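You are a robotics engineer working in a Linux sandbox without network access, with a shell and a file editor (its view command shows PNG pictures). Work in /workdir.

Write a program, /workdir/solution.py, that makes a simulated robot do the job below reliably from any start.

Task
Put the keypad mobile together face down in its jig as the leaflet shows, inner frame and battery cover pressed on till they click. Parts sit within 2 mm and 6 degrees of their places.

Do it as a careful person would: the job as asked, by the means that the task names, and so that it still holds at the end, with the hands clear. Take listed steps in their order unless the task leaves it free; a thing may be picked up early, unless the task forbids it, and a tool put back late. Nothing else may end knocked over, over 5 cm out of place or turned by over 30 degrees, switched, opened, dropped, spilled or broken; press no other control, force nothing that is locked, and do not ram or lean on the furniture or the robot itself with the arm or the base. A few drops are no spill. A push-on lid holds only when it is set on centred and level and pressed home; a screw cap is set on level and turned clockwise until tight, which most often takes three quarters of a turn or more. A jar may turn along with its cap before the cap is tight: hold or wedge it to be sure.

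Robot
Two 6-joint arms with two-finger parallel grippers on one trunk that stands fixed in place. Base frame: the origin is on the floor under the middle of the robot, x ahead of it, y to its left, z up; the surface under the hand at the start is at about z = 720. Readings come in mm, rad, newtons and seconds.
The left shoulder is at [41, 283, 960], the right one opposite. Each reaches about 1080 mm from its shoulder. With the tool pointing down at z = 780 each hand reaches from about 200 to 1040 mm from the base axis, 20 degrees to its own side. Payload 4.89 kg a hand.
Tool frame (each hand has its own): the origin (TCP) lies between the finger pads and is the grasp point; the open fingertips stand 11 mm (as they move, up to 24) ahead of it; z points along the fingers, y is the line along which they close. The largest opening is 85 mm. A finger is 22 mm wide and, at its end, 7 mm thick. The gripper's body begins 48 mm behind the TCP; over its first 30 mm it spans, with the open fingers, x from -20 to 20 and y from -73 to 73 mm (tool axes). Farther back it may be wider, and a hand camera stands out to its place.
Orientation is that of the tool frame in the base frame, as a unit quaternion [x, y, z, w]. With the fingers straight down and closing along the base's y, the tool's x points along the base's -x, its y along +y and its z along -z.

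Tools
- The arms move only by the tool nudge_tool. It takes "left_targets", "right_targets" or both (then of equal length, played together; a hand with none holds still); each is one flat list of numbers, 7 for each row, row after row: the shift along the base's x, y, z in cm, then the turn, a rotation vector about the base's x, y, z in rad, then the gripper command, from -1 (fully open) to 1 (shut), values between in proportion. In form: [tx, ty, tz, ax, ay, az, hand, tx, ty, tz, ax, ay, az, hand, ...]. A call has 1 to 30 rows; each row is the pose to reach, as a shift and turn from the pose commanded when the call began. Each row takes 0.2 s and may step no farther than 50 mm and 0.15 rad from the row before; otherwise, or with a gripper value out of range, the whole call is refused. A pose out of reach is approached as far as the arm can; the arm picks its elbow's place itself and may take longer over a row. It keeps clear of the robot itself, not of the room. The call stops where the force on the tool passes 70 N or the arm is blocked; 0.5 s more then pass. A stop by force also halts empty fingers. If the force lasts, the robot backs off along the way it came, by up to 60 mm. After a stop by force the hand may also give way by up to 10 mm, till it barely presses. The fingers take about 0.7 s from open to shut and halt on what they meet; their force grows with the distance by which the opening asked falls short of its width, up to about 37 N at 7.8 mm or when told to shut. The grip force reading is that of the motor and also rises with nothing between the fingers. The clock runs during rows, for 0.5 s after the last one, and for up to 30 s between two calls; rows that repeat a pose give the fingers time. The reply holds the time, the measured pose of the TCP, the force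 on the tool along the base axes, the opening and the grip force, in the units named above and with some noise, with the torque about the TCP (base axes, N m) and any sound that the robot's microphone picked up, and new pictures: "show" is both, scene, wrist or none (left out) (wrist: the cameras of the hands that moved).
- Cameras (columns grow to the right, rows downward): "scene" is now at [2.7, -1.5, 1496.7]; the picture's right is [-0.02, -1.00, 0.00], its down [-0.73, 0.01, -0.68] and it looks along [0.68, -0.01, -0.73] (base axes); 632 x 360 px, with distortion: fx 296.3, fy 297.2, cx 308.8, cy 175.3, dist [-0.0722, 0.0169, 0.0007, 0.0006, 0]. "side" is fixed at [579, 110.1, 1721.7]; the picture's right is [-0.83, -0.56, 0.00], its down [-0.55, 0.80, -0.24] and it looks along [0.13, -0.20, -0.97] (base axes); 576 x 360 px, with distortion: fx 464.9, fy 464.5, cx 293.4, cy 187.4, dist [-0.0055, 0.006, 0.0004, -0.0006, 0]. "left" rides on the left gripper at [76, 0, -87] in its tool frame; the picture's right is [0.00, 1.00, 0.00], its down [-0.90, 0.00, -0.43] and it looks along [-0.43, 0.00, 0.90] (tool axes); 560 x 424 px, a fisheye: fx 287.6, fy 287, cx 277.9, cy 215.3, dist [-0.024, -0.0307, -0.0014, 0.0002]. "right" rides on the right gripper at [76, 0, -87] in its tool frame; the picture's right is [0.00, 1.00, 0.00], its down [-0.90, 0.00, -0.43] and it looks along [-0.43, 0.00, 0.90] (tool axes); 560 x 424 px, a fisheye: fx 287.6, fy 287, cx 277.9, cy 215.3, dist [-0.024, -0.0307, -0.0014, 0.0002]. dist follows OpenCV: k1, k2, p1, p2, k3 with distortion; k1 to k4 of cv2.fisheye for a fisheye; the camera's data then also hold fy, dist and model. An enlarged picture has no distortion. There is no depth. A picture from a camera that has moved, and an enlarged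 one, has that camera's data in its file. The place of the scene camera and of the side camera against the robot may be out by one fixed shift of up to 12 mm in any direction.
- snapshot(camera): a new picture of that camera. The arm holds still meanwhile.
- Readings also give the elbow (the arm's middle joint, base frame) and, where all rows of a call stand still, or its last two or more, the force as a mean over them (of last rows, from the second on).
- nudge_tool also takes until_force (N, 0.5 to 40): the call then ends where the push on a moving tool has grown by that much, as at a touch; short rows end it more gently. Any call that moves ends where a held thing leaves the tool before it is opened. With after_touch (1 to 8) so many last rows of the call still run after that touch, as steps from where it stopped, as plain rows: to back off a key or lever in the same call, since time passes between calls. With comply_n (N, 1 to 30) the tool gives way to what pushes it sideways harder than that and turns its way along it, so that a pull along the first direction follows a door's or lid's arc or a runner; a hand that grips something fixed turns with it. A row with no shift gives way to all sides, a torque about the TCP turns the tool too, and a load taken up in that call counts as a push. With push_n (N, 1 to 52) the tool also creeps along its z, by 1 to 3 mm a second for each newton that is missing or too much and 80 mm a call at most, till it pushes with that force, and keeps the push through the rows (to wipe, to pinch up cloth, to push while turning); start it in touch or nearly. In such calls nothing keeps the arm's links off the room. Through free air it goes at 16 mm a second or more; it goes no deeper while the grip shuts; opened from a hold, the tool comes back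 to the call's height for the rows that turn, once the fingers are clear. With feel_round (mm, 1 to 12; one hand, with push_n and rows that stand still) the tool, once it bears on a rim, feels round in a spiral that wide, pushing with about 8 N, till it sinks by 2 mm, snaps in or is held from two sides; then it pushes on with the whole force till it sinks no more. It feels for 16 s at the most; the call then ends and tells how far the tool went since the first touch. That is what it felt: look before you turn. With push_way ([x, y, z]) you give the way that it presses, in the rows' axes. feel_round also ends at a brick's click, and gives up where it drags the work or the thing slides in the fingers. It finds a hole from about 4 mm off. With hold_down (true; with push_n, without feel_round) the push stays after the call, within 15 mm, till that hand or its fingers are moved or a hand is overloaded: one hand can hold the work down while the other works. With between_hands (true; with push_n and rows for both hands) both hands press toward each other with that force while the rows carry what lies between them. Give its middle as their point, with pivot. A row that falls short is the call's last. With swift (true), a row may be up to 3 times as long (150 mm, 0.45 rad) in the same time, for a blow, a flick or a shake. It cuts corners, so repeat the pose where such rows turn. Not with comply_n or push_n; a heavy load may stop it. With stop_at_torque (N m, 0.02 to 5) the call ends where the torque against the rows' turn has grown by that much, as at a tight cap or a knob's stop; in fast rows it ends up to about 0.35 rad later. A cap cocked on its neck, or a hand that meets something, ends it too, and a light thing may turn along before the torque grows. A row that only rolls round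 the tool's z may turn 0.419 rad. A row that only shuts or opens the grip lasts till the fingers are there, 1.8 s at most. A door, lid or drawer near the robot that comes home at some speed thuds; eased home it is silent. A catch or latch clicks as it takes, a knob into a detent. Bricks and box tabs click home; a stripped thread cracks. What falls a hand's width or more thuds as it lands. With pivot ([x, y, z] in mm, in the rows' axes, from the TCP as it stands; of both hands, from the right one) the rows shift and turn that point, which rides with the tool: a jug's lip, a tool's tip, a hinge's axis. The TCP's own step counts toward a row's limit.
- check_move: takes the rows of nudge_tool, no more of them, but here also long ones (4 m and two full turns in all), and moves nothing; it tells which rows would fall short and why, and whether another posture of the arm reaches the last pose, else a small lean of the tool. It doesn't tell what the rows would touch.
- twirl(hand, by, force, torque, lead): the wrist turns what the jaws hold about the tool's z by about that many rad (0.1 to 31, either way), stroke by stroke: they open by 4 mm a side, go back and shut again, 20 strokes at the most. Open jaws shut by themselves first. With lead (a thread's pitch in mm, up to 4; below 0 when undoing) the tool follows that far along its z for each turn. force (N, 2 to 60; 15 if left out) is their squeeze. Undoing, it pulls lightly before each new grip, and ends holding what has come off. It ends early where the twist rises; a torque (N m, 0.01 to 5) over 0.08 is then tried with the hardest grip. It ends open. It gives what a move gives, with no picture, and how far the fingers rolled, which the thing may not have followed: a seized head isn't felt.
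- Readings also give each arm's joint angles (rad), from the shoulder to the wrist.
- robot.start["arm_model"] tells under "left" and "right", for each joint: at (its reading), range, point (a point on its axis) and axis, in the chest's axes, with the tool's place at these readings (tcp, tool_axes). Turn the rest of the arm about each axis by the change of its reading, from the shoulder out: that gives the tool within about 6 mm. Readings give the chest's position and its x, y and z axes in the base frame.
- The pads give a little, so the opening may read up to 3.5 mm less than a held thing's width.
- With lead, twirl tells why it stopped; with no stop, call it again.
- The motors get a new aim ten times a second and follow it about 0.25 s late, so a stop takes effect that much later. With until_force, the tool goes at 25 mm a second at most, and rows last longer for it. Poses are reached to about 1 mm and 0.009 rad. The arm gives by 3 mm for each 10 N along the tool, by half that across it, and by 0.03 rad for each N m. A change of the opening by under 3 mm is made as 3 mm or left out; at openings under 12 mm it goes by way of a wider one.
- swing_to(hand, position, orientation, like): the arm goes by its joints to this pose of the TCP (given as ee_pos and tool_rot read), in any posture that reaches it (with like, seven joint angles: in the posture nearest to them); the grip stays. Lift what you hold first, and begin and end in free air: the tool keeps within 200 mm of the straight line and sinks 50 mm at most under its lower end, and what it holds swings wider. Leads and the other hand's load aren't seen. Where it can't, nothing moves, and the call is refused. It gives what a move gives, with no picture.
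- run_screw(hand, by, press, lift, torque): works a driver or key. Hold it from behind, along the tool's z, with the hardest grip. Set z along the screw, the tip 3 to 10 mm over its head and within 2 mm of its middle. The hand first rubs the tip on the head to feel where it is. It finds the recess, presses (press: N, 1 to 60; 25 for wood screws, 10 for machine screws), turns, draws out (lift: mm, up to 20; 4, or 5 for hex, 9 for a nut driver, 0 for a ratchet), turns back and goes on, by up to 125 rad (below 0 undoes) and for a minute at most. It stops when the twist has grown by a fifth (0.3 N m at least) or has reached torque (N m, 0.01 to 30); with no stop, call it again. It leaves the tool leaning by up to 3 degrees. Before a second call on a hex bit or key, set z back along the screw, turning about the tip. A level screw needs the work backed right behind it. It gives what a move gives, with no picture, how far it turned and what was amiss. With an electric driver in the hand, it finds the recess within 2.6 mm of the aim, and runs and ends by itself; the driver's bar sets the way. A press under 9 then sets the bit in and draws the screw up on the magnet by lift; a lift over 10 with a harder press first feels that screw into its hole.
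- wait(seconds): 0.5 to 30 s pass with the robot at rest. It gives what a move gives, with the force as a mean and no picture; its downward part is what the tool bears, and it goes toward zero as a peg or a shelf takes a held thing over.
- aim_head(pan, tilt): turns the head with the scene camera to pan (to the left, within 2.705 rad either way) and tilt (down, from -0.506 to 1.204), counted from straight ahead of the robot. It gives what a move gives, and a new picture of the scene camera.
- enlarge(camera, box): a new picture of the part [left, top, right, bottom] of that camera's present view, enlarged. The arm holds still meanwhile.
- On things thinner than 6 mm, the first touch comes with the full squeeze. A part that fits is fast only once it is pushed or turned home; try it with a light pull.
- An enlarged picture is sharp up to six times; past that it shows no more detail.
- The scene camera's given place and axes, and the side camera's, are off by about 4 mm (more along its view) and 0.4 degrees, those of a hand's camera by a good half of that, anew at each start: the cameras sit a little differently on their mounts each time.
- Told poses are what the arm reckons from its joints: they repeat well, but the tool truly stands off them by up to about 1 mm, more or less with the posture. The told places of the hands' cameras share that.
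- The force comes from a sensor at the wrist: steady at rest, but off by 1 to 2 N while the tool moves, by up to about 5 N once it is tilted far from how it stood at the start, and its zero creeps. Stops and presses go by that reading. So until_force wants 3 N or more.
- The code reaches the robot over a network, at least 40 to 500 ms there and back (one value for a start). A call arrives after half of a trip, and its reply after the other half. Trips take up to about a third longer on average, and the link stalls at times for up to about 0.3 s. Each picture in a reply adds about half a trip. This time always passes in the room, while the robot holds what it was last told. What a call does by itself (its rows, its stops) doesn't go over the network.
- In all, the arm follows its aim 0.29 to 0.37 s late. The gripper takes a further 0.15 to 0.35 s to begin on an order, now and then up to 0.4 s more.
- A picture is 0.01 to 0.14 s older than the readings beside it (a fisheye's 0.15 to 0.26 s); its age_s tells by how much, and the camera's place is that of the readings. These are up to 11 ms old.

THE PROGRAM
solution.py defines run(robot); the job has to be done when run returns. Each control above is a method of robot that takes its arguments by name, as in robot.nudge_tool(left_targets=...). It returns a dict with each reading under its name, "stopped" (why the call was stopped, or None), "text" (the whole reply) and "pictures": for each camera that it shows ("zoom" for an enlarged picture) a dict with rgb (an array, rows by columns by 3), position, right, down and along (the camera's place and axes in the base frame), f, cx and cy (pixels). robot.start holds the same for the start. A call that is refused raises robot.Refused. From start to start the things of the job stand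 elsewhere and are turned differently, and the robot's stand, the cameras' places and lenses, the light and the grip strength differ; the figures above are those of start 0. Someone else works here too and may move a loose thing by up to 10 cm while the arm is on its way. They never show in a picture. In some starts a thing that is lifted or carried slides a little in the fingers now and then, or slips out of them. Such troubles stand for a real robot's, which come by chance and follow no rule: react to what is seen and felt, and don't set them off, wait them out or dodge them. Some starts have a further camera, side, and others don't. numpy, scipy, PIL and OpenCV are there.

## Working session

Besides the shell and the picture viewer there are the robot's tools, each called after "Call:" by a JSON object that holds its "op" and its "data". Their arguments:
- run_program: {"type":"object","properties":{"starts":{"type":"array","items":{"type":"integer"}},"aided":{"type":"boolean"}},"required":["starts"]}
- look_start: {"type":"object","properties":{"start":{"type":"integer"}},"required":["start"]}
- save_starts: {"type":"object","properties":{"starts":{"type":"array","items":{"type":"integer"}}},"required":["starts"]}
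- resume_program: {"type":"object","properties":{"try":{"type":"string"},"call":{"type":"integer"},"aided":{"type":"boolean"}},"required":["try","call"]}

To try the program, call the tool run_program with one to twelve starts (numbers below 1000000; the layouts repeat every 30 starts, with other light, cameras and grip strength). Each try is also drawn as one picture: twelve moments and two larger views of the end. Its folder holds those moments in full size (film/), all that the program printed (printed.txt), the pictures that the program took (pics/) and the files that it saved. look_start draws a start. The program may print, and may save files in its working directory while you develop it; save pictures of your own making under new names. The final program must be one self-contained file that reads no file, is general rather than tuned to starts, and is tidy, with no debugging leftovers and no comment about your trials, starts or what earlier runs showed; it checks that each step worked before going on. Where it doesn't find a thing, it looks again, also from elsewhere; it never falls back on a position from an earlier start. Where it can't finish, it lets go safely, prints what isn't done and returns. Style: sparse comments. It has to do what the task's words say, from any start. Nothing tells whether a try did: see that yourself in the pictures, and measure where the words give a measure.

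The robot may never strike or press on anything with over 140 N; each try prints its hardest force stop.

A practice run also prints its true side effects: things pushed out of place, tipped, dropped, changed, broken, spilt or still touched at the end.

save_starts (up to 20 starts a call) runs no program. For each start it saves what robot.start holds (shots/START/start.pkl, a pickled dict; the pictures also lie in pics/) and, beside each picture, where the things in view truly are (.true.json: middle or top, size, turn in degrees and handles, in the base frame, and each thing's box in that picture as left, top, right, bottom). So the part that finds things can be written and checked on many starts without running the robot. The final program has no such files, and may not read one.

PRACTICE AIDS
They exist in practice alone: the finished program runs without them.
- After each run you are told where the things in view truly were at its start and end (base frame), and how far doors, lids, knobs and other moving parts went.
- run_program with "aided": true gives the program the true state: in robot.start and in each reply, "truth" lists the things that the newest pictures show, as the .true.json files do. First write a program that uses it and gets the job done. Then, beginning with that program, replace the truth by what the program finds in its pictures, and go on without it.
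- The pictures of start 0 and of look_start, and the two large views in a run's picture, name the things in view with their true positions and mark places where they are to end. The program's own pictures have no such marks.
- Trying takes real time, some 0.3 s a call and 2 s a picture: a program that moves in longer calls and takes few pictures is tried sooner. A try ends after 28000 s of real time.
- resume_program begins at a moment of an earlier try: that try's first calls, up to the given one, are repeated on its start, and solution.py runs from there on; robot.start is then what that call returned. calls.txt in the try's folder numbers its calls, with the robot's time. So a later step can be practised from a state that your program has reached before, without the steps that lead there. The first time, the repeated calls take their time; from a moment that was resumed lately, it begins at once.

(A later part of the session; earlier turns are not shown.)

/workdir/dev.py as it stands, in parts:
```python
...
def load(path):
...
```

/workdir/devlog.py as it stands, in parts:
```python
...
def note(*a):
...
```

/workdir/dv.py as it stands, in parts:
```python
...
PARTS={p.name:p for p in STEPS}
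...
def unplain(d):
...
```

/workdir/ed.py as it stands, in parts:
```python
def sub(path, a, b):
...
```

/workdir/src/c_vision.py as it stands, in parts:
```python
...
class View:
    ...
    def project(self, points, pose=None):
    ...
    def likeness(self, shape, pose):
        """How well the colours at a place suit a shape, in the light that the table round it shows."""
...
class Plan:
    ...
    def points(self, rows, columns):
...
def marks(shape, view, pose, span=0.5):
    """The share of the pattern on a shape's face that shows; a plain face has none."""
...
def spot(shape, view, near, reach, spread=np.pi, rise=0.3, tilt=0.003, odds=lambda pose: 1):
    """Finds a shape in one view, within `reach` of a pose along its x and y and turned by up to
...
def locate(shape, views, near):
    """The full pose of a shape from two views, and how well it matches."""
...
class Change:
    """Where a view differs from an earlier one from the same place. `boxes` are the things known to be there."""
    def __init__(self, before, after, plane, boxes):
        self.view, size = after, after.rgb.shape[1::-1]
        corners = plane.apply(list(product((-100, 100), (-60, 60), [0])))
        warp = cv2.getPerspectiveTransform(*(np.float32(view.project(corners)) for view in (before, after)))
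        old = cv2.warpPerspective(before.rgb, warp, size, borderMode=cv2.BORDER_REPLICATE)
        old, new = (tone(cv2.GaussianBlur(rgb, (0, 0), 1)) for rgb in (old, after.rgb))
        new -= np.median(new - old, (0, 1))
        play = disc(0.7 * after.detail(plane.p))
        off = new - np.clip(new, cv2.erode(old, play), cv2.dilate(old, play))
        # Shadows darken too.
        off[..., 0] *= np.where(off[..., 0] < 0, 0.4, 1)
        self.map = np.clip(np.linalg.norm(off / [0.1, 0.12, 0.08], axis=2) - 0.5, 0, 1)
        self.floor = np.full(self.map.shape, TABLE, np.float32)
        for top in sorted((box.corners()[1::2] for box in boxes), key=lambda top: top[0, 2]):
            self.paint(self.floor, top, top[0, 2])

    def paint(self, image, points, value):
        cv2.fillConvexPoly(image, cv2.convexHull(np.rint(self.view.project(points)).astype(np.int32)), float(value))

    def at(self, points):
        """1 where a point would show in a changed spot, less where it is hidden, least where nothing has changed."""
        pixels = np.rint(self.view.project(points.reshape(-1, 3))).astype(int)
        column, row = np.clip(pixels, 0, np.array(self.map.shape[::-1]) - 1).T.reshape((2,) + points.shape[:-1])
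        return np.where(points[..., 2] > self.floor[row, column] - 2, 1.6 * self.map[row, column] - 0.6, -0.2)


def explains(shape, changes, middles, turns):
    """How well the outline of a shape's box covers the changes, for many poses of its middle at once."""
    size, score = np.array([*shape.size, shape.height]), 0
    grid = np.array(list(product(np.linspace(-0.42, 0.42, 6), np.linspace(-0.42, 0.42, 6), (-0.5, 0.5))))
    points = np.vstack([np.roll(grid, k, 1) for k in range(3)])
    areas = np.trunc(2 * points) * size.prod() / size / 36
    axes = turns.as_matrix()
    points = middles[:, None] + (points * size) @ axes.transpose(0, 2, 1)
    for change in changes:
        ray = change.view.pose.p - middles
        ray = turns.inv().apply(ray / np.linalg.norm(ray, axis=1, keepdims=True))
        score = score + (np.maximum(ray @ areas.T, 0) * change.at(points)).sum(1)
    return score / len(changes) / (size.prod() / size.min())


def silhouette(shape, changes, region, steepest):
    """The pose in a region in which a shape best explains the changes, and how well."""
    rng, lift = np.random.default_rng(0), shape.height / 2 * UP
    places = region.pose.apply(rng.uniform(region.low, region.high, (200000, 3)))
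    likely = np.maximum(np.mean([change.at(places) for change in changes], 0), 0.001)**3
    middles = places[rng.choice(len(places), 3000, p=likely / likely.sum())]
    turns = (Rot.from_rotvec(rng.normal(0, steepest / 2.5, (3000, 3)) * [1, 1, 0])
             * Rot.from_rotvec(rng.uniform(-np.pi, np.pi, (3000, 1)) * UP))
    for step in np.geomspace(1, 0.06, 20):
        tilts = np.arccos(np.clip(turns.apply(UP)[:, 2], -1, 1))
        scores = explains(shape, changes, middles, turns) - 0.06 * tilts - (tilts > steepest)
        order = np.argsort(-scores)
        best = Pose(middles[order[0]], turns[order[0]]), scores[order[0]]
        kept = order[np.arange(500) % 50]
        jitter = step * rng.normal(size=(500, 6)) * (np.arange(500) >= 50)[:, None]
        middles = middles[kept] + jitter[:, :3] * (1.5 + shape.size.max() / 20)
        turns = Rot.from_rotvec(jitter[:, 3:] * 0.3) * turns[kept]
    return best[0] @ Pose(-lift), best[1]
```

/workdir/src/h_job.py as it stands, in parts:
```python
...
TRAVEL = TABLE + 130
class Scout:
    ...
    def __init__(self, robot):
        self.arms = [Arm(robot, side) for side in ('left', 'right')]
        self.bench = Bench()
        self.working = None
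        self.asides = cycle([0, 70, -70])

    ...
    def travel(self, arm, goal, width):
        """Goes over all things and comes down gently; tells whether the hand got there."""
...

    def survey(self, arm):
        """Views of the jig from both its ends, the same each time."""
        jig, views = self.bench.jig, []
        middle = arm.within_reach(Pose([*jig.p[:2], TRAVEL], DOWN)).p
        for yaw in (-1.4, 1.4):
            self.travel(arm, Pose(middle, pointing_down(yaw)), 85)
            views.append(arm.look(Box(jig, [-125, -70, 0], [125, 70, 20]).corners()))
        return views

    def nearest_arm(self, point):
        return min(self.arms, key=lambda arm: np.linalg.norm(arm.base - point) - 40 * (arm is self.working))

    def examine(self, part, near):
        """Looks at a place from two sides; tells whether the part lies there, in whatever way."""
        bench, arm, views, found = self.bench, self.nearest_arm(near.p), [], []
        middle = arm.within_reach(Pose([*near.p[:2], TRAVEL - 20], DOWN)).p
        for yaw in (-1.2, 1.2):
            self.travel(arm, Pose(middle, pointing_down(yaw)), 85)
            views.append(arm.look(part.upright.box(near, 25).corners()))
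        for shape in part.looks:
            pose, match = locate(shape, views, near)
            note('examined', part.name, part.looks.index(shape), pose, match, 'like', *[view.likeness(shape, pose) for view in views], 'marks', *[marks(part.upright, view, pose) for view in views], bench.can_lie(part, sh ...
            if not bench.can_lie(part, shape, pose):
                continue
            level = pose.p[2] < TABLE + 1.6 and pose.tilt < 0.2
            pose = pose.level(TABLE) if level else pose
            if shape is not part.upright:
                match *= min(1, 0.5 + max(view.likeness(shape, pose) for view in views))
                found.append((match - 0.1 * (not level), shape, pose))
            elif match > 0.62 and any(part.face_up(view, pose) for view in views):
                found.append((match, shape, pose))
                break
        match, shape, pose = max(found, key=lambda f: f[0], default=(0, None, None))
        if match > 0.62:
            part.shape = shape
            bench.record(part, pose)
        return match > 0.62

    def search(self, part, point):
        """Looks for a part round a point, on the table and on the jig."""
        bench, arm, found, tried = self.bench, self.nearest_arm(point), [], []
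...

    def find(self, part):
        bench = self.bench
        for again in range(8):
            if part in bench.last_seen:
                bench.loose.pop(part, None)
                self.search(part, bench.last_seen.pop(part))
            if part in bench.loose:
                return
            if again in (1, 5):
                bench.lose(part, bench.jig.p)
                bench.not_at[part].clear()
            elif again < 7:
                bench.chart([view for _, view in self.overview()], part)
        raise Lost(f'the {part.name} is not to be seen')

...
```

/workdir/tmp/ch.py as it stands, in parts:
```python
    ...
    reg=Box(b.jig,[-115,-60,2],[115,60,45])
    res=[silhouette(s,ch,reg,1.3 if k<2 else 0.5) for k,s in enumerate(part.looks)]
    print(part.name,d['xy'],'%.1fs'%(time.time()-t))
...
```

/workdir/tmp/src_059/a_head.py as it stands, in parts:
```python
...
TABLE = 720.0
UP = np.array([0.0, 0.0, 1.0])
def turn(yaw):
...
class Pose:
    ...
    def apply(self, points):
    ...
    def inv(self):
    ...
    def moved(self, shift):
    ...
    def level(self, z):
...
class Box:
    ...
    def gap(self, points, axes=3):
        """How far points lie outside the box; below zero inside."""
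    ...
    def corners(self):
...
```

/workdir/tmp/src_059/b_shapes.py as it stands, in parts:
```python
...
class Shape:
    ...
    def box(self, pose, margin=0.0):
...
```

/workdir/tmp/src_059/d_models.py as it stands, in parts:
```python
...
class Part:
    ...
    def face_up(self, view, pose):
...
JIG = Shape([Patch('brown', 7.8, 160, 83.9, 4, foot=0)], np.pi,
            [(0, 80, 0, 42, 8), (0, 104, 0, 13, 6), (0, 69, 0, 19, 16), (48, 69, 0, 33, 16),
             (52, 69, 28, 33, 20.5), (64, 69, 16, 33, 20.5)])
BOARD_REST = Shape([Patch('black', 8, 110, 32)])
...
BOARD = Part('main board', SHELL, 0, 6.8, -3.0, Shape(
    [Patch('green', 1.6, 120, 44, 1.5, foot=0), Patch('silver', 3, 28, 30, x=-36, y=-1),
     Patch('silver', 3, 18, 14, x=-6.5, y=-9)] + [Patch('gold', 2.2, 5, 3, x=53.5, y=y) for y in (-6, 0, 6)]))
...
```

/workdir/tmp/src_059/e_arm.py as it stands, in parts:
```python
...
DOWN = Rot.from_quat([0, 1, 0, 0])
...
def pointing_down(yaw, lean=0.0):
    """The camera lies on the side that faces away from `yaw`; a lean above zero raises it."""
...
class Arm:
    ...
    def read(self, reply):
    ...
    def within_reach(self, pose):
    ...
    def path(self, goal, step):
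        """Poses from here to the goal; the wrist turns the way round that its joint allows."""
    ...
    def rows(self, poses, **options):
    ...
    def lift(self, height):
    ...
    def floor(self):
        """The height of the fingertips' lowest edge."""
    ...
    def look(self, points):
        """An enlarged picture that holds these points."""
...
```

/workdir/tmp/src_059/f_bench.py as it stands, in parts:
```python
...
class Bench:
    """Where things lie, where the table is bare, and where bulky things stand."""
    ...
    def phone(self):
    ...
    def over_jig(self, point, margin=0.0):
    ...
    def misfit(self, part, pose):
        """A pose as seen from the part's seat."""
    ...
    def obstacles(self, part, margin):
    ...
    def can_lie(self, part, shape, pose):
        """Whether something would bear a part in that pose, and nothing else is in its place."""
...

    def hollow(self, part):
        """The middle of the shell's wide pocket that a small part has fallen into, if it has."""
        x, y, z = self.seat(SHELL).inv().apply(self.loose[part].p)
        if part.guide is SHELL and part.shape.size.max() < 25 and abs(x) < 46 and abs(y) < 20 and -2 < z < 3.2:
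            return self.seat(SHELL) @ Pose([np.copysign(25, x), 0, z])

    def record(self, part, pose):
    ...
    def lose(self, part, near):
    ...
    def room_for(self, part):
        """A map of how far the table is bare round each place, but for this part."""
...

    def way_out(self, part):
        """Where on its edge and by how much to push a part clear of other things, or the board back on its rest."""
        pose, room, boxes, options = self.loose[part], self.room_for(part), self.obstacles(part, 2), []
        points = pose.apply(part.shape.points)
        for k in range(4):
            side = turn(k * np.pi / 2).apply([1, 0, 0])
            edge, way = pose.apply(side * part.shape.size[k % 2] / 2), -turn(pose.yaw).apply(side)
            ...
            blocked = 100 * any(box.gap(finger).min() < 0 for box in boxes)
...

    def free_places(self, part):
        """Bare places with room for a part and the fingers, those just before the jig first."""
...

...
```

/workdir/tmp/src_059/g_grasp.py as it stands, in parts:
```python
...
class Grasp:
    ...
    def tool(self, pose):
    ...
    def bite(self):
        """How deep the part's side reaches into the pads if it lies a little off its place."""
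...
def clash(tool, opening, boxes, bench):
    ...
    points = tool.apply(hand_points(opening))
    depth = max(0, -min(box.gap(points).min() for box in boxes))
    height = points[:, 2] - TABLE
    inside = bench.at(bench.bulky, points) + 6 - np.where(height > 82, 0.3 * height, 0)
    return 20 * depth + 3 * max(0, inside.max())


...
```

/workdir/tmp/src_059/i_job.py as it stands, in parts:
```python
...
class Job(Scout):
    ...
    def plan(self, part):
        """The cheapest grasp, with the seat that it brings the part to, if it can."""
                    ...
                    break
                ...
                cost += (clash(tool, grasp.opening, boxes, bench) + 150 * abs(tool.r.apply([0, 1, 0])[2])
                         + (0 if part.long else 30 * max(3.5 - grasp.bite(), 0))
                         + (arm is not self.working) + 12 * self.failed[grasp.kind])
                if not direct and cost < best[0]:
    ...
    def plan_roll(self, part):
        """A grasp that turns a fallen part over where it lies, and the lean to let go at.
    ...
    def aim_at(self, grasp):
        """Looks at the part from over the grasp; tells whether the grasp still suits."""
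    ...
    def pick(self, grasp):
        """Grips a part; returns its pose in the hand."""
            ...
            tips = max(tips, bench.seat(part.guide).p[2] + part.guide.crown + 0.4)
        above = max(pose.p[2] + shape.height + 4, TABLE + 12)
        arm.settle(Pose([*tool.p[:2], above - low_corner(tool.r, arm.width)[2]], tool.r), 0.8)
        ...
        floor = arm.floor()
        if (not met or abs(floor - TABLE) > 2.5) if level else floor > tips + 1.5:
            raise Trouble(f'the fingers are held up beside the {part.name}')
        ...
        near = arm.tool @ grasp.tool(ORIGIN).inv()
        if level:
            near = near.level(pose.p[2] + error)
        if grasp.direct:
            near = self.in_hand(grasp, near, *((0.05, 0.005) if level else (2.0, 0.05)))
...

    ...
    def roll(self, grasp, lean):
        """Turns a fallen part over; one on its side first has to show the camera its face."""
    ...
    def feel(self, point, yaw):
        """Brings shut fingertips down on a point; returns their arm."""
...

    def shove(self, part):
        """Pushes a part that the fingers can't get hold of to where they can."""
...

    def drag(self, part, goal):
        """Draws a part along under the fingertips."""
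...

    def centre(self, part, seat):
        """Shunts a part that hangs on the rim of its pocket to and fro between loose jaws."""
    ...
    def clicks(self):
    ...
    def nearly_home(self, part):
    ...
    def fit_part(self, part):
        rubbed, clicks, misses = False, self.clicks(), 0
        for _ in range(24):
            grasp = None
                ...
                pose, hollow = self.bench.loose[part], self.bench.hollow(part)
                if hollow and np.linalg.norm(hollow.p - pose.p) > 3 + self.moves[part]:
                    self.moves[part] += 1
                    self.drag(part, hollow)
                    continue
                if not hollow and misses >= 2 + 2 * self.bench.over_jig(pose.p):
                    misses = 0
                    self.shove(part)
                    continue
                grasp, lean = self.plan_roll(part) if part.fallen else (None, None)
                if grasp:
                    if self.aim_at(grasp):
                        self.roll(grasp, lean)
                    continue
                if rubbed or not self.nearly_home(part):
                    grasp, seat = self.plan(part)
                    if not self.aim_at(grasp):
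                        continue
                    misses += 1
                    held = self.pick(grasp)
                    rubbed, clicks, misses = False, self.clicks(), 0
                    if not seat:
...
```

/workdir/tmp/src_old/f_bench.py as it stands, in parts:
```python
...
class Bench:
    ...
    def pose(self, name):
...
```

View /workdir/tmp/a.png

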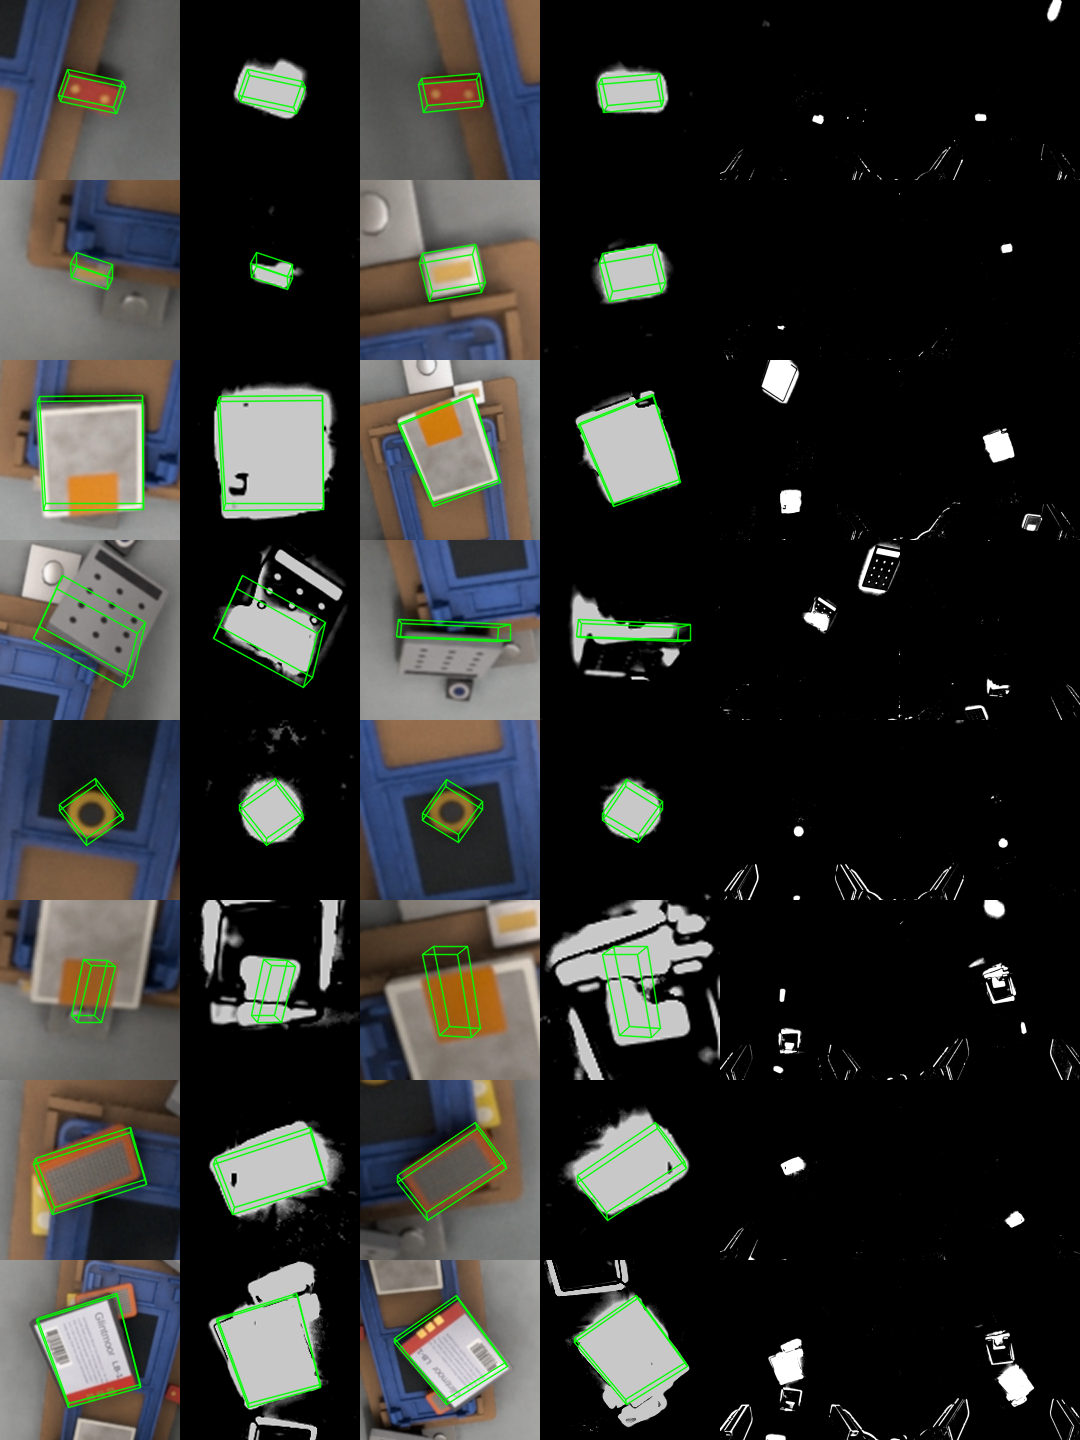

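```bash
cd /workdir; grep -n "FORCED\|TROUBLE\|-- find\|examined\|plan\|gripped\|shove\|charted main\|chart " runs/059_start65/notes.txt | sed -n '/FORCED DROP main/,$p' | head -50 | cut -c1-150; grep "charted main\|chart " runs/059_start65/notes.txt | head -2; echo;  grep -n "FORCED\|TROUBLE\|-- find\|examined\|plan\|gripped\|shove" runs/059_start66/notes.txt | sed -n '/FORCED DROP main/,$p' | head -18 | cut -c1-150; grep -n "plan\|TROUBLE" runs/060_start64/notes.txt | head -30 | cut -c1-120
```

```text
227:[364] FORCED DROP main board [-21.61  33.26  61.34]
228:[364] TROUBLE the main board was dropped (test)
229:[367] -- find main board
238:[380] examined main board 0 [905.04 -44.67 728.  ] y-71.3 t21.9 0.87 like 0.66 0.64 marks 0.91 0.83 True
239:[380] plan 166.17 left True q 0 lean -44.00 shift 0.00 skew 0.00
241:[393] TROUBLE the fingers are held up beside the main board
242:[393] plan 171.63 left True q 2 lean 42.00 shift 0.00 skew 0.00
244:[405] TROUBLE the fingers are held up beside the main board
245:[405] shove [886.35  11.71 727.9 ] [ 23.77 -71.13  -0.  ]
246:[413]   shoved [882.39   9.34 750.04] 725.44
247:[415] -- find main board
256:[427] examined main board 0 [909.2  -48.59 725.16] y-70.2 t12.1 0.79 like 0.69 0.72 marks 0.92 0.81 True
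257:[427] plan 152.36 left True q 0 lean -32.00 shift 0.00 skew 0.00
259:[440] TROUBLE the fingers are held up beside the main board
260:[440] plan 157.42 left True q 2 lean 30.00 shift 15.00 skew 0.00
262:[452] TROUBLE the fingers are held up beside the main board
263:[452] shove [889.31 -56.09 729.71] [29.53 10.45 -0.  ]
264:[462]   shoved [902.21 -51.34 758.3 ] 733.69
265:[464] -- find main board
274:[475] examined main board 0 [909.39 -48.51 724.82] y-70.2 t11.3 0.77 like 0.68 0.69 marks 0.92 0.76 True
275:[475] plan 155.90 left True q 0 lean -30.00 shift 0.00 skew 0.00
277:[488] TROUBLE the fingers are held up beside the main board
278:[488] plan 157.74 right True q 0 lean 46.00 shift 30.00 skew -28.00
280:[496] TROUBLE the fingers are held up beside the main board
281:[496] shove [889.07 -55.74 729.09] [29.59 10.69 -0.  ]
282:[503]   shoved [901.81 -51.54 757.9 ] 733.29
283:[505] -- find main board
292:[516] examined main board 0 [909.29 -48.44 724.79] y-70.2 t9.9 0.87 like 0.68 0.74 marks 0.93 0.94 True
293:[516] plan 157.85 right True q 2 lean -46.00 shift -30.00 skew -28.00
295:[522] TROUBLE the fingers are held up beside the main board
296:[522] plan 161.45 left True q 2 lean 30.00 shift 0.00 skew 0.00
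298:[532] TROUBLE the fingers are held up beside the main board
299:[532] shove [889.23 -55.9  728.49] [29.38 10.39 -0.  ]
300:[541]   shoved [902.21 -51.34 758.3 ] 733.69
301:[543] -- find main board
310:[554] examined main board 0 [909.41 -48.59 725.1 ] y-70.2 t10.8 0.82 like 0.68 0.73 marks 0.93 0.88 True
311:[554] plan 164.37 right True q 0 lean 46.00 shift 30.00 skew -28.00
313:[561] TROUBLE the fingers are held up beside the main board
314:[561] plan 169.49 left True q 0 lean -30.00 shift -15.00 skew 0.00
316:[574] TROUBLE the fingers are held up beside the main board
317:[574] shove [889.06 -55.74 729.21] [29.55 10.49 -0.  ]
318:[583]   shoved [902.41 -51.54 758.1 ] 733.49
319:[585] -- find main board
328:[596] examined main board 0 [909.43 -48.5  724.9 ] y-70.3 t9.9 0.82 like 0.68 0.73 marks 0.94 0.91 True
329:[596] plan 167.58 right True q 2 lean -46.00 shift -30.00 skew -28.00
331:[600] TROUBLE the main board is not where it was
332:[600] -- find main board
341:[611] examined main board 0 [909.4  -48.61 724.77] y-70.3 t9.5 0.89 like 0.68 0.75 marks 0.92 0.93 True
342:[611] plan 169.73 left True q 2 lean 30.00 shift 0.00 skew 0.00
344:[623] TROUBLE the fingers are held up beside the main board
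[39]   charted main board 0.73 [934. -24. 728.] y-67.1 t0.0
[39] chart 330s missing [] jig [839.83 -80.22 720.  ] y-90.3 t0.0

232:[370] FORCED DROP main board [ 0.17  0.31 59.02]
233:[370] TROUBLE the main board was dropped (test)
234:[373] -- find main board
243:[384] examined main board 0 [752.97  72.46 745.26] y-90.6 t4.0 0.94 like 0.72 0.62 marks 0.98 0.94 True
244:[384] plan 17.09 left True q 2 lean 0.00 shift 15.00 skew 0.00
246:[390] TROUBLE the fingers are held up beside the main board
247:[390] plan 18.13 right True q 2 lean 0.00 shift 15.00 skew 0.00
249:[399] TROUBLE the fingers are held up beside the main board
250:[399] plan 18.88 right True q 0 lean -6.00 shift 0.00 skew 0.00
252:[407] TROUBLE the fingers are held up beside the main board
253:[407] plan 29.17 right True q 2 lean 0.00 shift 15.00 skew 0.00
255:[414] TROUBLE the fingers are held up beside the main board
256:[414] shove [774.6   72.04 746.75] [-75.     0.63  -0.  ]
257:[421]   shoved [767.97  72.43 770.72] 746.05
258:[423] -- find main board
19:[97] plan 14.33 left True q 0 lean 0.00 shift -7.50 skew 0.00
23:[127] plan 3.25 right True q 0 lean 0.00 shift -7.50 skew 0.00
27:[161] plan 7.47 left True q 2 lean 0.00 shift 0.00 skew 0.00
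31:[193] plan 3.65 left True q 0 lean 0.00 shift 0.00 skew 0.00
50:[235] plan 1.80 left True q 1 lean 0.00 shift 0.00 skew 0.00
52:[241] TROUBLE the fingers are held up beside the camera
53:[241] plan 1.80 left True q 3 lean 0.00 shift 0.00 skew 0.00
55:[250] TROUBLE the fingers are held up beside the camera
56:[250] plan 3.30 left True q 0 lean 0.00 shift 7.50 skew 0.00
58:[257] TROUBLE the fingers are held up beside the camera
59:[257] plan 2.93 left True q 2 lean 0.00 shift -3.75 skew 0.00
61:[266] TROUBLE the fingers are held up beside the camera
62:[266] plan 13.80 left True q 1 lean 0.00 shift 0.00 skew 0.00
64:[274] TROUBLE the fingers are held up beside the camera
65:[274] plan 13.80 left True q 3 lean 0.00 shift 0.00 skew 0.00
67:[282] TROUBLE the fingers are held up beside the camera
68:[282] plan 14.70 left True q 0 lean 0.00 shift 3.75 skew 0.00
70:[291] TROUBLE the fingers are held up beside the camera
71:[291] plan 14.93 left True q 2 lean 0.00 shift -3.75 skew 0.00
73:[301] TROUBLE the fingers are held up beside the camera
74:[309] plan 8.48 right True q 0 lean 2.00 shift 3.75 skew 0.00
78:[341] plan 2.08 left True q 0 lean 0.00 shift 0.00 skew 0.00
82:[373] plan 2.70 left True q 0 lean 0.00 shift 0.00 skew 0.00
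86:[403] plan 2.15 right True q 0 lean 0.00 shift 0.00 skew 0.00
```

```bash
cd /workdir; python - <<'E'
from ed import sub
sub('src/c_vision.py',"1.6 * self.map[row, column] - 0.6, -0.2)","1.2 * self.map[row, column] - 0.2, -0.1)")
E
sed -i 's/res=\[silhouette(s,ch,reg,1.3 if k<2 else 0.5) for k,s in enumerate(part.looks)\]/res=[silhouette(part.upright,ch,reg,1.6)]/' tmp/ch.py; python tmp/ch.py 060_start64
```

```text
earpiece [ 2.  40.5] 0.4s
     [881.1  68.4 729.4] y-94 t0 1.16
charging socket [ 76.3 -16.9] 0.4s
     [822.9  -4.5 729.9] y-81 t29 0.81
display [55.7 -8.2] 0.4s
     [835.2  19.3 743.8] y-76 t8 0.97
keypad [-80.3  22.8] 0.4s
     [867.8 147.7 735.6] y163 t8 0.43
vibration motor [-28.9  26. ] 0.3s
     [840.3  82.4 739.5] y-134 t1 1.13
torch lamp [ -7.9 -32.9] 0.4s
     [838.9   8.8 747.8] y166 t19 1.13
ringer [-50.4 -21.4] 0.4s
     [822.9 121.  745.6] y-62 t10 1.06
battery [-37.3  -1.3] 0.4s
     [821.7  87.1 739.6] y-63 t3 0.98
```

```bash
cd /workdir; python - <<'E'
from ed import sub
sub('src/f_bench.py','''    def hollow(self, part):''','''    def leaning(self, point):
        """The pose of a thing that leans on the nearest side of the phone."""
        x, y, _ = self.jig.inv().apply(point)
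        about = [0, np.sign(x), 0] if abs(x) - 64 > abs(y) - 28 else [-np.sign(y), 0, 0]
        return Pose(point, self.jig.r * Rot.from_rotvec(0.7 * np.array(about)))

    def hollow(self, part):''')
E
cat > tmp/ch2.py <<'E'
import sys; sys.path.insert(0,'/workdir')
from dv import *
np.set_printoptions(precision=1,suppress=True)
D=pickle.load(open(f'/workdir/runs/{sys.argv[1]}/drops.pkl','rb'))
P=lambda t: Pose(t[0],Rot.from_quat(t[1]))
for d in D:
    b=Bench(); b.jig=P(d['jig']); b.fitted=[PARTS[n] for n in d['fitted']]; part=PARTS[d['part']]
    ch=[Change(unplain(x),unplain(y),b.jig.moved(20*UP),b.obstacles(None,0)) for x,y in zip(d['before'],d['after'])]
    near,s=silhouette(part.upright,ch,Box(b.jig,[-115,-60,2],[115,60,45]),1.6)
    views=[c.view for c in ch]
    print(part.name,near.p,'t%.0f %.2f'%(np.degrees(near.tilt),s))
    for k,shape in enumerate(part.looks):
      for g in (near,near.level(near.p[2]),b.leaning(near.p)):
        t=time.time();pose,m=locate(shape,views,g)
        e=explains(shape,ch,pose.apply(shape.height/2*UP)[None],Rot.concatenate([pose.r]))[0]
        print('    ',k,pose.p,'y%.0f t%.0f'%(np.degrees(pose.yaw),np.degrees(pose.tilt)),'m %.2f e %.2f'%(m,e),'marks %.2f'%max(marks(part.upright,v,pose) for v in views),b.can_lie(part,shape,pose),'%.1fs'%(time.time()-t))
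E
python tmp/ch2.py 060_start64
```

```text
earpiece [881.1  68.4 729.4] t0 1.16
     0 [880.5  68.5 728.3] y-101 t2 m 0.88 e 1.16 marks 1.00 True 1.7s
     0 [880.5  68.5 728.3] y-101 t2 m 0.88 e 1.16 marks 1.00 True 1.8s
     0 [880.1  68.6 728.8] y-99 t7 m 0.85 e 1.16 marks 1.00 True 1.7s
     1 [880.4  68.5 728.3] y-100 t2 m 0.84 e 1.16 marks 1.00 True 1.8s
     1 [880.4  68.5 728.3] y-101 t2 m 0.84 e 1.16 marks 1.00 True 1.9s
     1 [881.1  66.7 728.2] y-101 t42 m 0.58 e 0.84 marks 0.33 True 1.8s
     2 [874.1  60.6 705.8] y-179 t2 m 0.63 e -0.08 marks 0.47 False 1.7s
     2 [874.   60.6 705.8] y-179 t2 m 0.62 e -0.08 marks 0.47 False 1.7s
     2 [880.4  71.8 717. ] y-105 t30 m 0.58 e 0.41 marks 0.37 False 1.7s
     3 [880.1  65.9 720.5] y-10 t10 m 0.57 e 0.34 marks 0.13 False 0.9s
     3 [879.4  66.4 720.9] y-100 t9 m 0.55 e 0.52 marks 0.13 False 0.9s
     3 [874.8  69.6 723.1] y-91 t38 m 0.76 e 0.83 marks 0.32 False 0.9s
charging socket [822.9  -4.5 729.9] t29 0.81
     0 [822.3  -4.  728.9] y-88 t18 m 0.70 e 0.77 marks 1.00 True 1.5s
     0 [822.3  -5.6 727.8] y-89 t3 m 0.74 e 0.73 marks 1.00 True 1.5s
     0 [822.1  -3.6 729.3] y-88 t23 m 0.74 e 0.76 marks 1.00 True 1.6s
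     1 [821.1  -3.9 710. ] y-4 t32 m 0.47 e -0.10 marks 0.28 False 1.5s
     1 [822.   -5.4 730. ] y-87 t2 m 0.72 e 0.72 marks 1.00 True 1.5s
     1 [822.3  -3.5 728.7] y-88 t45 m 0.57 e 0.69 marks 0.65 True 1.5s
     2 [829.3   3.7 734.4] y-88 t21 m 0.65 e 0.04 marks 0.40 True 1.2s
     2 [836.1   5.3 733. ] y-89 t12 m 0.66 e -0.14 marks 0.36 True 1.1s
     2 [831.5   0.6 735.8] y-176 t44 m 0.75 e -0.05 marks 0.19 True 1.1s
     3 [824.3  -2.8 729.9] y-82 t30 m 0.62 e 0.56 marks 0.65 True 0.9s
     3 [822.2  -4.9 727.8] y-88 t9 m 0.82 e 0.44 marks 0.86 True 0.9s
     3 [826.    2.  736.4] y-171 t36 m 0.69 e 0.23 marks 0.25 True 0.9s
display [835.2  19.3 743.8] t8 0.97
     0 [834.8  16.8 744.7] y-80 t10 m 0.89 e 0.94 marks 0.94 True 10.4s
     0 [834.8  16.8 744.7] y-80 t10 m 0.89 e 0.94 marks 0.94 True 11.1s
     0 [835.   18.  745.6] y-80 t11 m 0.65 e 0.89 marks 0.83 True 11.5s
     1 [834.9  16.8 744.5] y-80 t11 m 0.83 e 0.94 marks 0.96 True 5.9s
     1 [834.9  16.8 744.5] y-80 t11 m 0.83 e 0.94 marks 0.96 True 6.2s
     1 [834.4  19.9 737.1] y-81 t29 m 0.58 e 0.56 marks 0.27 True 6.1s
keypad [867.8 147.7 735.6] t8 0.43
     0 [864.2 145.9 731.6] y70 t11 m 0.41 e 0.26 marks 0.44 True 11.1s
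     0 [867.1 147.5 727.7] y-101 t3 m 0.39 e 0.24 marks 0.50 True 10.8s
     0 [865.8 150.1 733. ] y-114 t34 m 0.95 e 0.26 marks 1.00 True 11.1s
     1 [866.  152.4 727.1] y163 t16 m 0.41 e 0.23 marks 0.16 True 5.6s
     1 [866.3 149.1 726.6] y-109 t7 m 0.36 e 0.25 marks 0.42 True 5.5s
     1 [865.6 150.5 733.9] y-113 t36 m 0.62 e 0.23 marks 0.77 True 5.4s
vibration motor [840.3  82.4 739.5] t1 1.13
     0 [840.2  82.  738.9] y-134 t3 m 0.84 e 1.12 marks 1.00 True 0.4s
     0 [840.2  82.1 738.9] y-134 t3 m 0.84 e 1.12 marks 1.00 True 0.4s
     0 [838.9  82.1 739.7] y-90 t36 m 0.46 e 1.08 marks 0.43 True 0.4s
     1 [840.4  81.9 738.9] y-134 t4 m 0.72 e 1.11 marks 1.00 True 0.4s
     1 [840.4  82.3 738.7] y-134 t4 m 0.70 e 1.13 marks 1.00 True 0.4s
     1 [838.9  82.1 739.8] y-89 t37 m 0.57 e 1.07 marks 0.25 True 0.4s
     2 [841.8  85.6 771.4] y-86 t13 m 0.59 e -0.04 marks 0.31 False 1.1s
     2 [833.5  85.6 771.1] y-93 t12 m 0.70 e -0.04 marks 0.28 False 1.1s
     2 [826.5  86.3 772.8] y-98 t42 m 0.57 e -0.10 marks 0.57 False 1.1s
torch lamp [838.9   8.8 747.8] t19 1.13
     0 [838.9  12.6 746.1] y93 t12 m 0.41 e 0.87 marks 0.40 False 1.9s
     0 [853.9  20.5 753.9] y-178 t6 m 0.32 e 0.19 marks 0.13 False 1.9s
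     0 [850.7  13.4 749.4] y-177 t38 m 0.55 e 0.01 marks 0.25 True 1.9s
     1 [823.7  11.7 745.2] y-178 t10 m 0.76 e 0.09 marks 0.00 True 1.8s
     1 [823.7  11.7 745.5] y-177 t7 m 0.76 e 0.07 marks 0.00 True 1.9s
     1 [850.8  13.4 749.2] y-177 t39 m 0.77 e 0.01 marks 0.23 True 1.8s
     2 [850.5  -5.  725.7] y92 t8 m 0.48 e 0.34 marks 0.20 True 1.8s
     2 [824.6  12.1 742.4] y-177 t9 m 0.70 e 0.04 marks 0.05 True 1.8s
     2 [826.1  17.2 752.6] y168 t41 m 0.60 e -0.01 marks 0.00 False 1.8s
     3 [833.9   6.6 733.8] y90 t26 m 0.79 e 0.56 marks 0.19 True 0.9s
     3 [824.   -4.7 719.8] y91 t4 m 0.64 e 0.02 marks 0.27 False 0.9s
     3 [848.2  18.1 752.2] y-172 t42 m 0.61 e -0.04 marks 0.15 False 0.9s
ringer [822.9 121.  745.6] t10 1.06
     0 [820.7 122.1 745. ] y-64 t25 m 0.94 e 1.04 marks 1.00 True 3.5s
     0 [820.7 122.1 745. ] y-64 t25 m 0.94 e 1.04 marks 1.00 True 3.5s
     0 [822.1 121.  742.6] y-58 t8 m 0.49 e 1.02 marks 0.57 True 3.6s
     1 [820.9 122.1 745. ] y-63 t23 m 0.90 e 1.05 marks 1.00 True 3.4s
     1 [821.2 121.4 744.8] y-60 t10 m 0.77 e 1.04 marks 0.66 True 3.4s
     1 [823.7 121.8 743.2] y-63 t30 m 0.57 e 0.92 marks 0.34 True 3.4s
     2 [836.7 118.8 722.8] y-91 t12 m 0.59 e 0.09 marks 0.22 False 2.9s
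     2 [822.8 119.1 745.2] y-59 t9 m 0.55 e 0.59 marks 0.62 True 2.8s
     2 [825.8 122.9 735.5] y-92 t38 m 0.46 e 0.56 marks 0.17 False 2.8s
battery [821.7  87.1 739.6] t3 0.98
     0 [819.4  88.1 744.7] y-61 t7 m 0.86 e 0.98 marks 1.00 False 9.7s
     0 [819.4  88.1 744.7] y-61 t7 m 0.86 e 0.98 marks 1.00 False 9.5s
     0 [819.5  90.4 739.5] y-143 t31 m 0.42 e 0.82 marks 0.39 True 9.6s
     1 [821.   88.5 742.1] y-60 t5 m 0.67 e 0.98 marks 0.49 True 4.7s
     1 [820.9  88.5 742. ] y-60 t5 m 0.67 e 0.98 marks 0.51 True 4.8s
     1 [818.9  90.  739.9] y-140 t37 m 0.54 e 0.79 marks 0.33 True 4.9s
```

```bash
cd /workdir; python - <<'E'
from ed import sub
import re
s=open('src/c_vision.py').read()
i=s.index('def silhouette(')
s=s[:i]+'''def silhouette(shape, changes, region):
    """The pose in a region in which a shape best explains the changes, and how well."""
    rng = np.random.default_rng(0)
    places = region.pose.apply(rng.uniform(region.low, region.high, (200000, 3)))
    likely = np.maximum(np.mean([change.at(places) for change in changes], 0), 0.001)**3
    middles = rng.choice(places, 3000, p=likely / likely.sum())
    turns = Rot.from_euler('zxy', rng.uniform(-1, 1, (3000, 3)) * [np.pi, 1, 1])
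    for step in np.geomspace(1, 0.06, 20):
        tilts = np.arccos(np.clip(turns.apply(UP)[:, 2], -1, 1))
        scores = explains(shape, changes, middles, turns) - 0.06 * tilts
        kept = np.argsort(-scores)[np.arange(500) % 50]
        jitter = step * rng.normal(size=(500, 6)) * (np.arange(500) >= 50)[:, None]
        middles = middles[kept] + jitter[:, :3] * (1.5 + shape.size.max() / 20)
        turns = Rot.from_rotvec(jitter[:, 3:] * 0.3) * turns[kept]
    return Pose(middles[0], turns[0]) @ Pose(-shape.height / 2 * UP), scores.max()
'''
open('src/c_vision.py','w').write(s)
sub('src/c_vision.py','''        for top in sorted((box.corners()[1::2] for box in boxes), key=lambda top: top[0, 2]):
            self.paint(self.floor, top, top[0, 2])

    def paint(self, image, points, value):
        cv2.fillConvexPoly(image, cv2.convexHull(np.rint(self.view.project(points)).astype(np.int32)), float(value))
''','''        for top in sorted((box.corners()[1::2] for box in boxes), key=lambda top: top[0, 2]):
            pixels = np.clip(after.project(top), -5000, 5000).astype(np.int32)
            cv2.fillConvexPoly(self.floor, cv2.convexHull(pixels), top[0, 2])
''')
s=open('src/h_job.py').read()
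i=s.index('    def survey('); j=s.index('    def find(')
s=s[:i]+'''    def survey(self, arm):
        """Views of the jig from both its ends, the same each time."""
        jig, views = self.bench.jig, []
        middle = arm.within_reach(Pose([*jig.p[:2], TRAVEL], DOWN)).p
        for yaw in (-1.4, 1.4):
            self.travel(arm, Pose(middle, pointing_down(yaw)), 85)
            views.append(arm.look(Box(jig, [-125, -70, 0], [125, 70, 20]).corners()))
        return views

    def remember_jig(self):
        bench = self.bench
        known = bench.obstacles(None, 0) + [part.shape.box(pose.moved(6 * UP), 3) for part, pose in bench.loose.items()]
        self.earlier = self.working, self.survey(self.working), known

    def changes(self):
        arm, views, known = self.earlier
        return [Change(*pair, self.bench.jig.moved(20 * UP), known) for pair in zip(views, self.survey(arm))]

    def nearest_arm(self, point):
        return min(self.arms, key=lambda arm: np.linalg.norm(arm.base - point) - 40 * (arm is self.working))

    def examine(self, part, guesses, changes):
        """Looks at a place from two sides; tells whether the part lies there, in whatever way."""
        bench, arm, views = self.bench, self.nearest_arm(guesses[0].p), []
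        middle = arm.within_reach(Pose([*guesses[0].p[:2], TRAVEL - 20], DOWN)).p
        for yaw in (-1.2, 1.2):
            self.travel(arm, Pose(middle, pointing_down(yaw)), 85)
            views.append(arm.look(part.upright.box(guesses[0], 25).corners()))
        best, shape_seen, pose_seen = 0.55, None, None
        for shape, guess in product(part.looks, guesses):
            if best > (1.8 if shape is part.upright else 1):
                break
            pose, match = locate(shape, views, guess)
            changed = explains(shape, changes, pose.apply([shape.height / 2 * UP]), pose.r)[0] if changes else 0
            note('examined', part.name, part.looks.index(shape), pose, match, 'changed', changed, 'like', *[view.likeness(shape, pose) for view in views], 'marks', *[marks(part.upright, view, pose) for view in views], bench.can_lie(part, shape, pose))
            if pose.tilt > (1.25 if shape in part.looks[:2] else 0.6) or changed < 0.5 and not bench.can_lie(part, shape, pose):
                continue
            level = pose.p[2] < TABLE + 1.6 and pose.tilt < 0.2
            pose = pose.level(TABLE) if level else pose
            if shape is part.upright:
                score = 1 + match if match > 0.62 and any(part.face_up(view, pose) for view in views) else 0
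            elif bench.over_jig(pose.p) or changed > 0.5:
                score = match * min(1, 0.2 + changed) - 0.05 * pose.tilt
            else:
                score = match * min(1, 0.5 + max(view.likeness(shape, pose) for view in views)) - 0.07 - 0.1 * (not level)
            if score > best:
                best, shape_seen, pose_seen = score, shape, pose
        if shape_seen:
            part.shape = shape_seen
            bench.record(part, pose_seen)
            note('FOUND', part.name, part.looks.index(shape_seen), pose_seen, best)
        return shape_seen is not None

    def search(self, part, point):
        """Looks for a part round a point, on the jig and on the table."""
        bench, arm, found, tried = self.bench, self.nearest_arm(point), [], []
        changes = self.changes() if bench.over_jig(point, 100) else []
        if changes:
            pose, match = silhouette(part.upright, changes, Box(bench.jig, [-115, -60, 2], [115, 60, 45]))
            note('silhouette', part.name, pose, match)
            if match > 0.2 and self.examine(part, [pose, pose.level(pose.p[2]), bench.leaning(pose.p)], changes):
                return
        self.travel(arm, Pose([point[0] + 30, point[1], TABLE + 240], pointing_down(0, -0.12 * (point[0] > 850))), 85)
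        view = arm.look([[point[0] + a, point[1] + b, TABLE] for a in (-140, 140) for b in (-140, 140)])
        for shape in part.looks:
            def odds(pose):
                return min(1, 0.4 + 1.2 * view.likeness(shape, pose)) * (1 if bench.can_lie(part, shape, pose) else 0.6)

            found += [spot(shape, view, Pose([*point[:2], TABLE + z]), 120, np.pi, 2.0, 0.03, odds)
                      for z in [0, BOARD_REST.top][:1 + (part is BOARD)]]
            if changes and shape is part.upright:
                found += [spot(shape, view, bench.jig.level(z), (90, 50), np.pi, 4.0, 0.1, odds)
                          for z in (TABLE + JIG.top, bench.seat(part).p[2] + 2)]
        for pose, match in sorted(found, key=lambda f: np.linalg.norm((f[0].p - point)[:2]) / 600 - f[1]):
            if match > 0.35 and len(tried) < 3 and all(np.linalg.norm(pose.p - other) > 8 for other in tried):
                if self.examine(part, [pose], changes):
                    return
                tried.append(pose.p)
        bench.not_at[part].append(point)

'''+s[j:]
open('src/h_job.py','w').write(s)
sub('src/h_job.py',"        self.working = None\n","        self.working = self.earlier = None\n")
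sub('src/c_vision.py',"    axes = turns.as_matrix()\n    points = middles[:, None] + (points * size) @ axes.transpose(0, 2, 1)\n","    points = middles[:, None] + (points * size) @ turns.inv().as_matrix()\n")

# dragging in place of shoving
s=open('src/f_bench.py').read()
i=s.index('    def way_out('); j=s.index('    def free_places(')
s=s[:i]+'''    def way_out(self, part, tried):
        """Where to draw a part that the fingers can't get hold of: home, on to its rest or clear of other things."""
        pose, room, boxes, options = self.loose[part], self.room_for(part), self.obstacles(part, 0), []
        rim = pose.apply(part.shape.points[part.shape.outer & ~part.shape.foot])
        for k, length in product(range(8), (15, 30, 50, 75, 110)):
            way = turn(pose.yaw + k * np.pi / 4).apply([length, 0, 0])
            lack = sum(t * np.maximum(18 - self.at(room, rim + t * way), 0).mean() for t in (0.3, 0.6, 1, 1))
            swept = np.vstack([rim + t * way for t in np.linspace(0.2, 1, 5)])
            options.append((lack + length / 30 + 50 * any(box.gap(swept).min() < -1.5 for box in boxes), way))
        off = self.misfit(part, pose)
        if not part.fallen and self.phone().gap(pose.p, 2) < 0 and abs(off.yaw) < 0.2 and off.tilt < 0.3:
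            options.append((0, self.seat(part).p - pose.p))
        if part is BOARD and self.board_rest and np.linalg.norm(self.board_rest.p - pose.p) < 50 and pose.p[2] > TABLE + 2:
            options.append((0, self.board_rest.p - pose.p))

        def cost(option):
            way = option[1][:2]
            return option[0] + 25 * sum(way @ other[:2] > 0.8 * np.linalg.norm(way) * np.linalg.norm(other[:2]) for other in tried)

        return min((option for option in options if np.linalg.norm(option[1][:2]) > 3), key=cost)[1]

'''+s[j:]
open('src/f_bench.py','w').write(s)
s=open('src/i_job.py').read()
i=s.index('    def shove('); j=s.index('    def centre(')
s=s[:i]+'''    def drag(self, part, way):
        """Draws a part along under the fingertips."""
        pose, way = self.bench.loose[part], way * [1, 1, 0]
        self.bench.lose(part, pose.p + way)
        top = pose.apply(part.shape.height * UP) + 2 * way / np.linalg.norm(way)
        arm = self.feel([*top[:2], part.shape.box(pose).corners()[:, 2].max()], np.arctan2(-way[0], way[1]))
        poses = [arm.aim.moved(t * way) for t in np.linspace(0, 1, 20)]
        arm.rows(poses[:1] * 7 + poses + poses[-1:] * 3, push_n=3, push_way=[0, 0, -1])
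        note('dragged', way, arm.tool.p - poses[0].p, arm.floor())
        arm.lift(20)

'''+s[j:]
open('src/i_job.py','w').write(s)
sub('src/i_job.py','''        rubbed, clicks, misses = False, self.clicks(), 0
        for _ in range(24):''','''        rubbed, clicks, misses, ways = False, self.clicks(), 0, []
        self.remember_jig()
        for _ in range(24):''')
sub('src/i_job.py','''                    self.drag(part, hollow)
                    continue
                if not hollow and misses >= 2 + 2 * self.bench.over_jig(pose.p):
                    misses = 0
                    self.shove(part)
                    continue
                grasp, lean = self.plan_roll(part) if part.fallen else (None, None)
                if grasp:
                    if self.aim_at(grasp):
                        self.roll(grasp, lean)
                    continue
                if rubbed or not self.nearly_home(part):
                    grasp, seat = self.plan(part)
                    if not self.aim_at(grasp):
                        continue
                    misses += 1
                    held = self.pick(grasp)
''','''                    self.drag(part, hollow - pose.p)
                    continue
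                if not hollow and misses >= 3 + self.bench.over_jig(pose.p):
                    misses, ways = 0, ways + [self.bench.way_out(part, ways)]
                    self.drag(part, ways[-1])
                    continue
                misses += 1
                grasp, lean = self.plan_roll(part) if part.fallen else (None, None)
                if grasp:
                    if self.aim_at(grasp):
                        self.roll(grasp, lean)
                        misses = 0
                    continue
                if rubbed or not self.nearly_home(part):
                    grasp, seat = self.plan(part)
                    if not self.aim_at(grasp):
                        misses -= 1
                        continue
                    held = self.pick(grasp)
''')
sub('src/i_job.py',"if hollow and np.linalg.norm(hollow.p - pose.p) > 3","if hollow and np.linalg.norm(hollow.p - pose.p) > 3")
sub('src/i_job.py',"self.drag(part, hollow - pose.p)","self.drag(part, hollow.p - pose.p)")
sub('src/i_job.py',"above = max(pose.p[2] + shape.height + 4, TABLE + 12)","above = max(shape.box(pose).corners()[:, 2].max() + 4, TABLE + 12)")
sub('src/i_job.py',"else floor > tips + 1.5:","else floor > tips + max(1.5, -grasp.hold):")
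sub('src/i_job.py','''        if level:
            near = near.level(pose.p[2] + error)
''','''        near = near.level(pose.p[2] + error) if level else Pose([*near.p[:2], pose.p[2]], near.r)
''')
sub('src/i_job.py','''                         + (0 if part.long else 30 * max(3.5 - grasp.bite(), 0))
''','''                         + 60 * max(np.pi - tool.tilt - abs(grasp.lean) - 0.15, 0)
                         + (0 if part.long else 30 * max(3.5 - grasp.bite(), 0))
''')
sub('src/g_grasp.py',"""    depth = max(0, -min(box.gap(points).min() for box in boxes))
    height = points[:, 2] - TABLE
""","""    height = points[:, 2] - TABLE
    depth = max(0, -height.min() - 1, -min(box.gap(points).min() for box in boxes))
""")
E
grep -n "def fit_part" -A48 src/i_job.py
```

```text
337:    def fit_part(self, part):
338-        rubbed, clicks, misses, ways = False, self.clicks(), 0, []
339-        self.remember_jig()
340-        for _ in range(24):
341-            grasp = None
342-            try:
343-                self.find(part)
344-                pose, hollow = self.bench.loose[part], self.bench.hollow(part)
345-                if hollow and np.linalg.norm(hollow.p - pose.p) > 3 + self.moves[part]:
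346-                    self.moves[part] += 1
347-                    self.drag(part, hollow.p - pose.p)
348-                    continue
349-                if not hollow and misses >= 3 + self.bench.over_jig(pose.p):
350-                    misses, ways = 0, ways + [self.bench.way_out(part, ways)]
351-                    self.drag(part, ways[-1])
352-                    continue
353-                misses += 1
354-                grasp, lean = self.plan_roll(part) if part.fallen else (None, None)
355-                if grasp:
356-                    if self.aim_at(grasp):
357-                        self.roll(grasp, lean)
358-                        misses = 0
359-                    continue
360-                if rubbed or not self.nearly_home(part):
361-                    grasp, seat = self.plan(part)
362-                    if not self.aim_at(grasp):
363-                        misses -= 1
364-                        continue
365-                    held = self.pick(grasp)
366-                    rubbed, clicks, misses = False, self.clicks(), 0
367-                    if not seat:
368-                        self.set_down(grasp)
369-                        continue
370-                    self.place(grasp, held, seat)
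371-                rubbed = True
372-                self.check(part)
373-                if part.clicks:
374-                    self.click(part, clicks)
375-                self.bench.fitted.append(part)
376-                return
377-            except Lost:
378-                raise
379-            except Trouble as trouble:
380-                print(f'Trying again, as {trouble}.')
381-                note('TROUBLE', trouble)
382-                self.failed[grasp and grasp.kind] += 1
383-                self.recover(trouble)
384-        raise Trouble(f'the {part.name} could not be fitted')
385-
```

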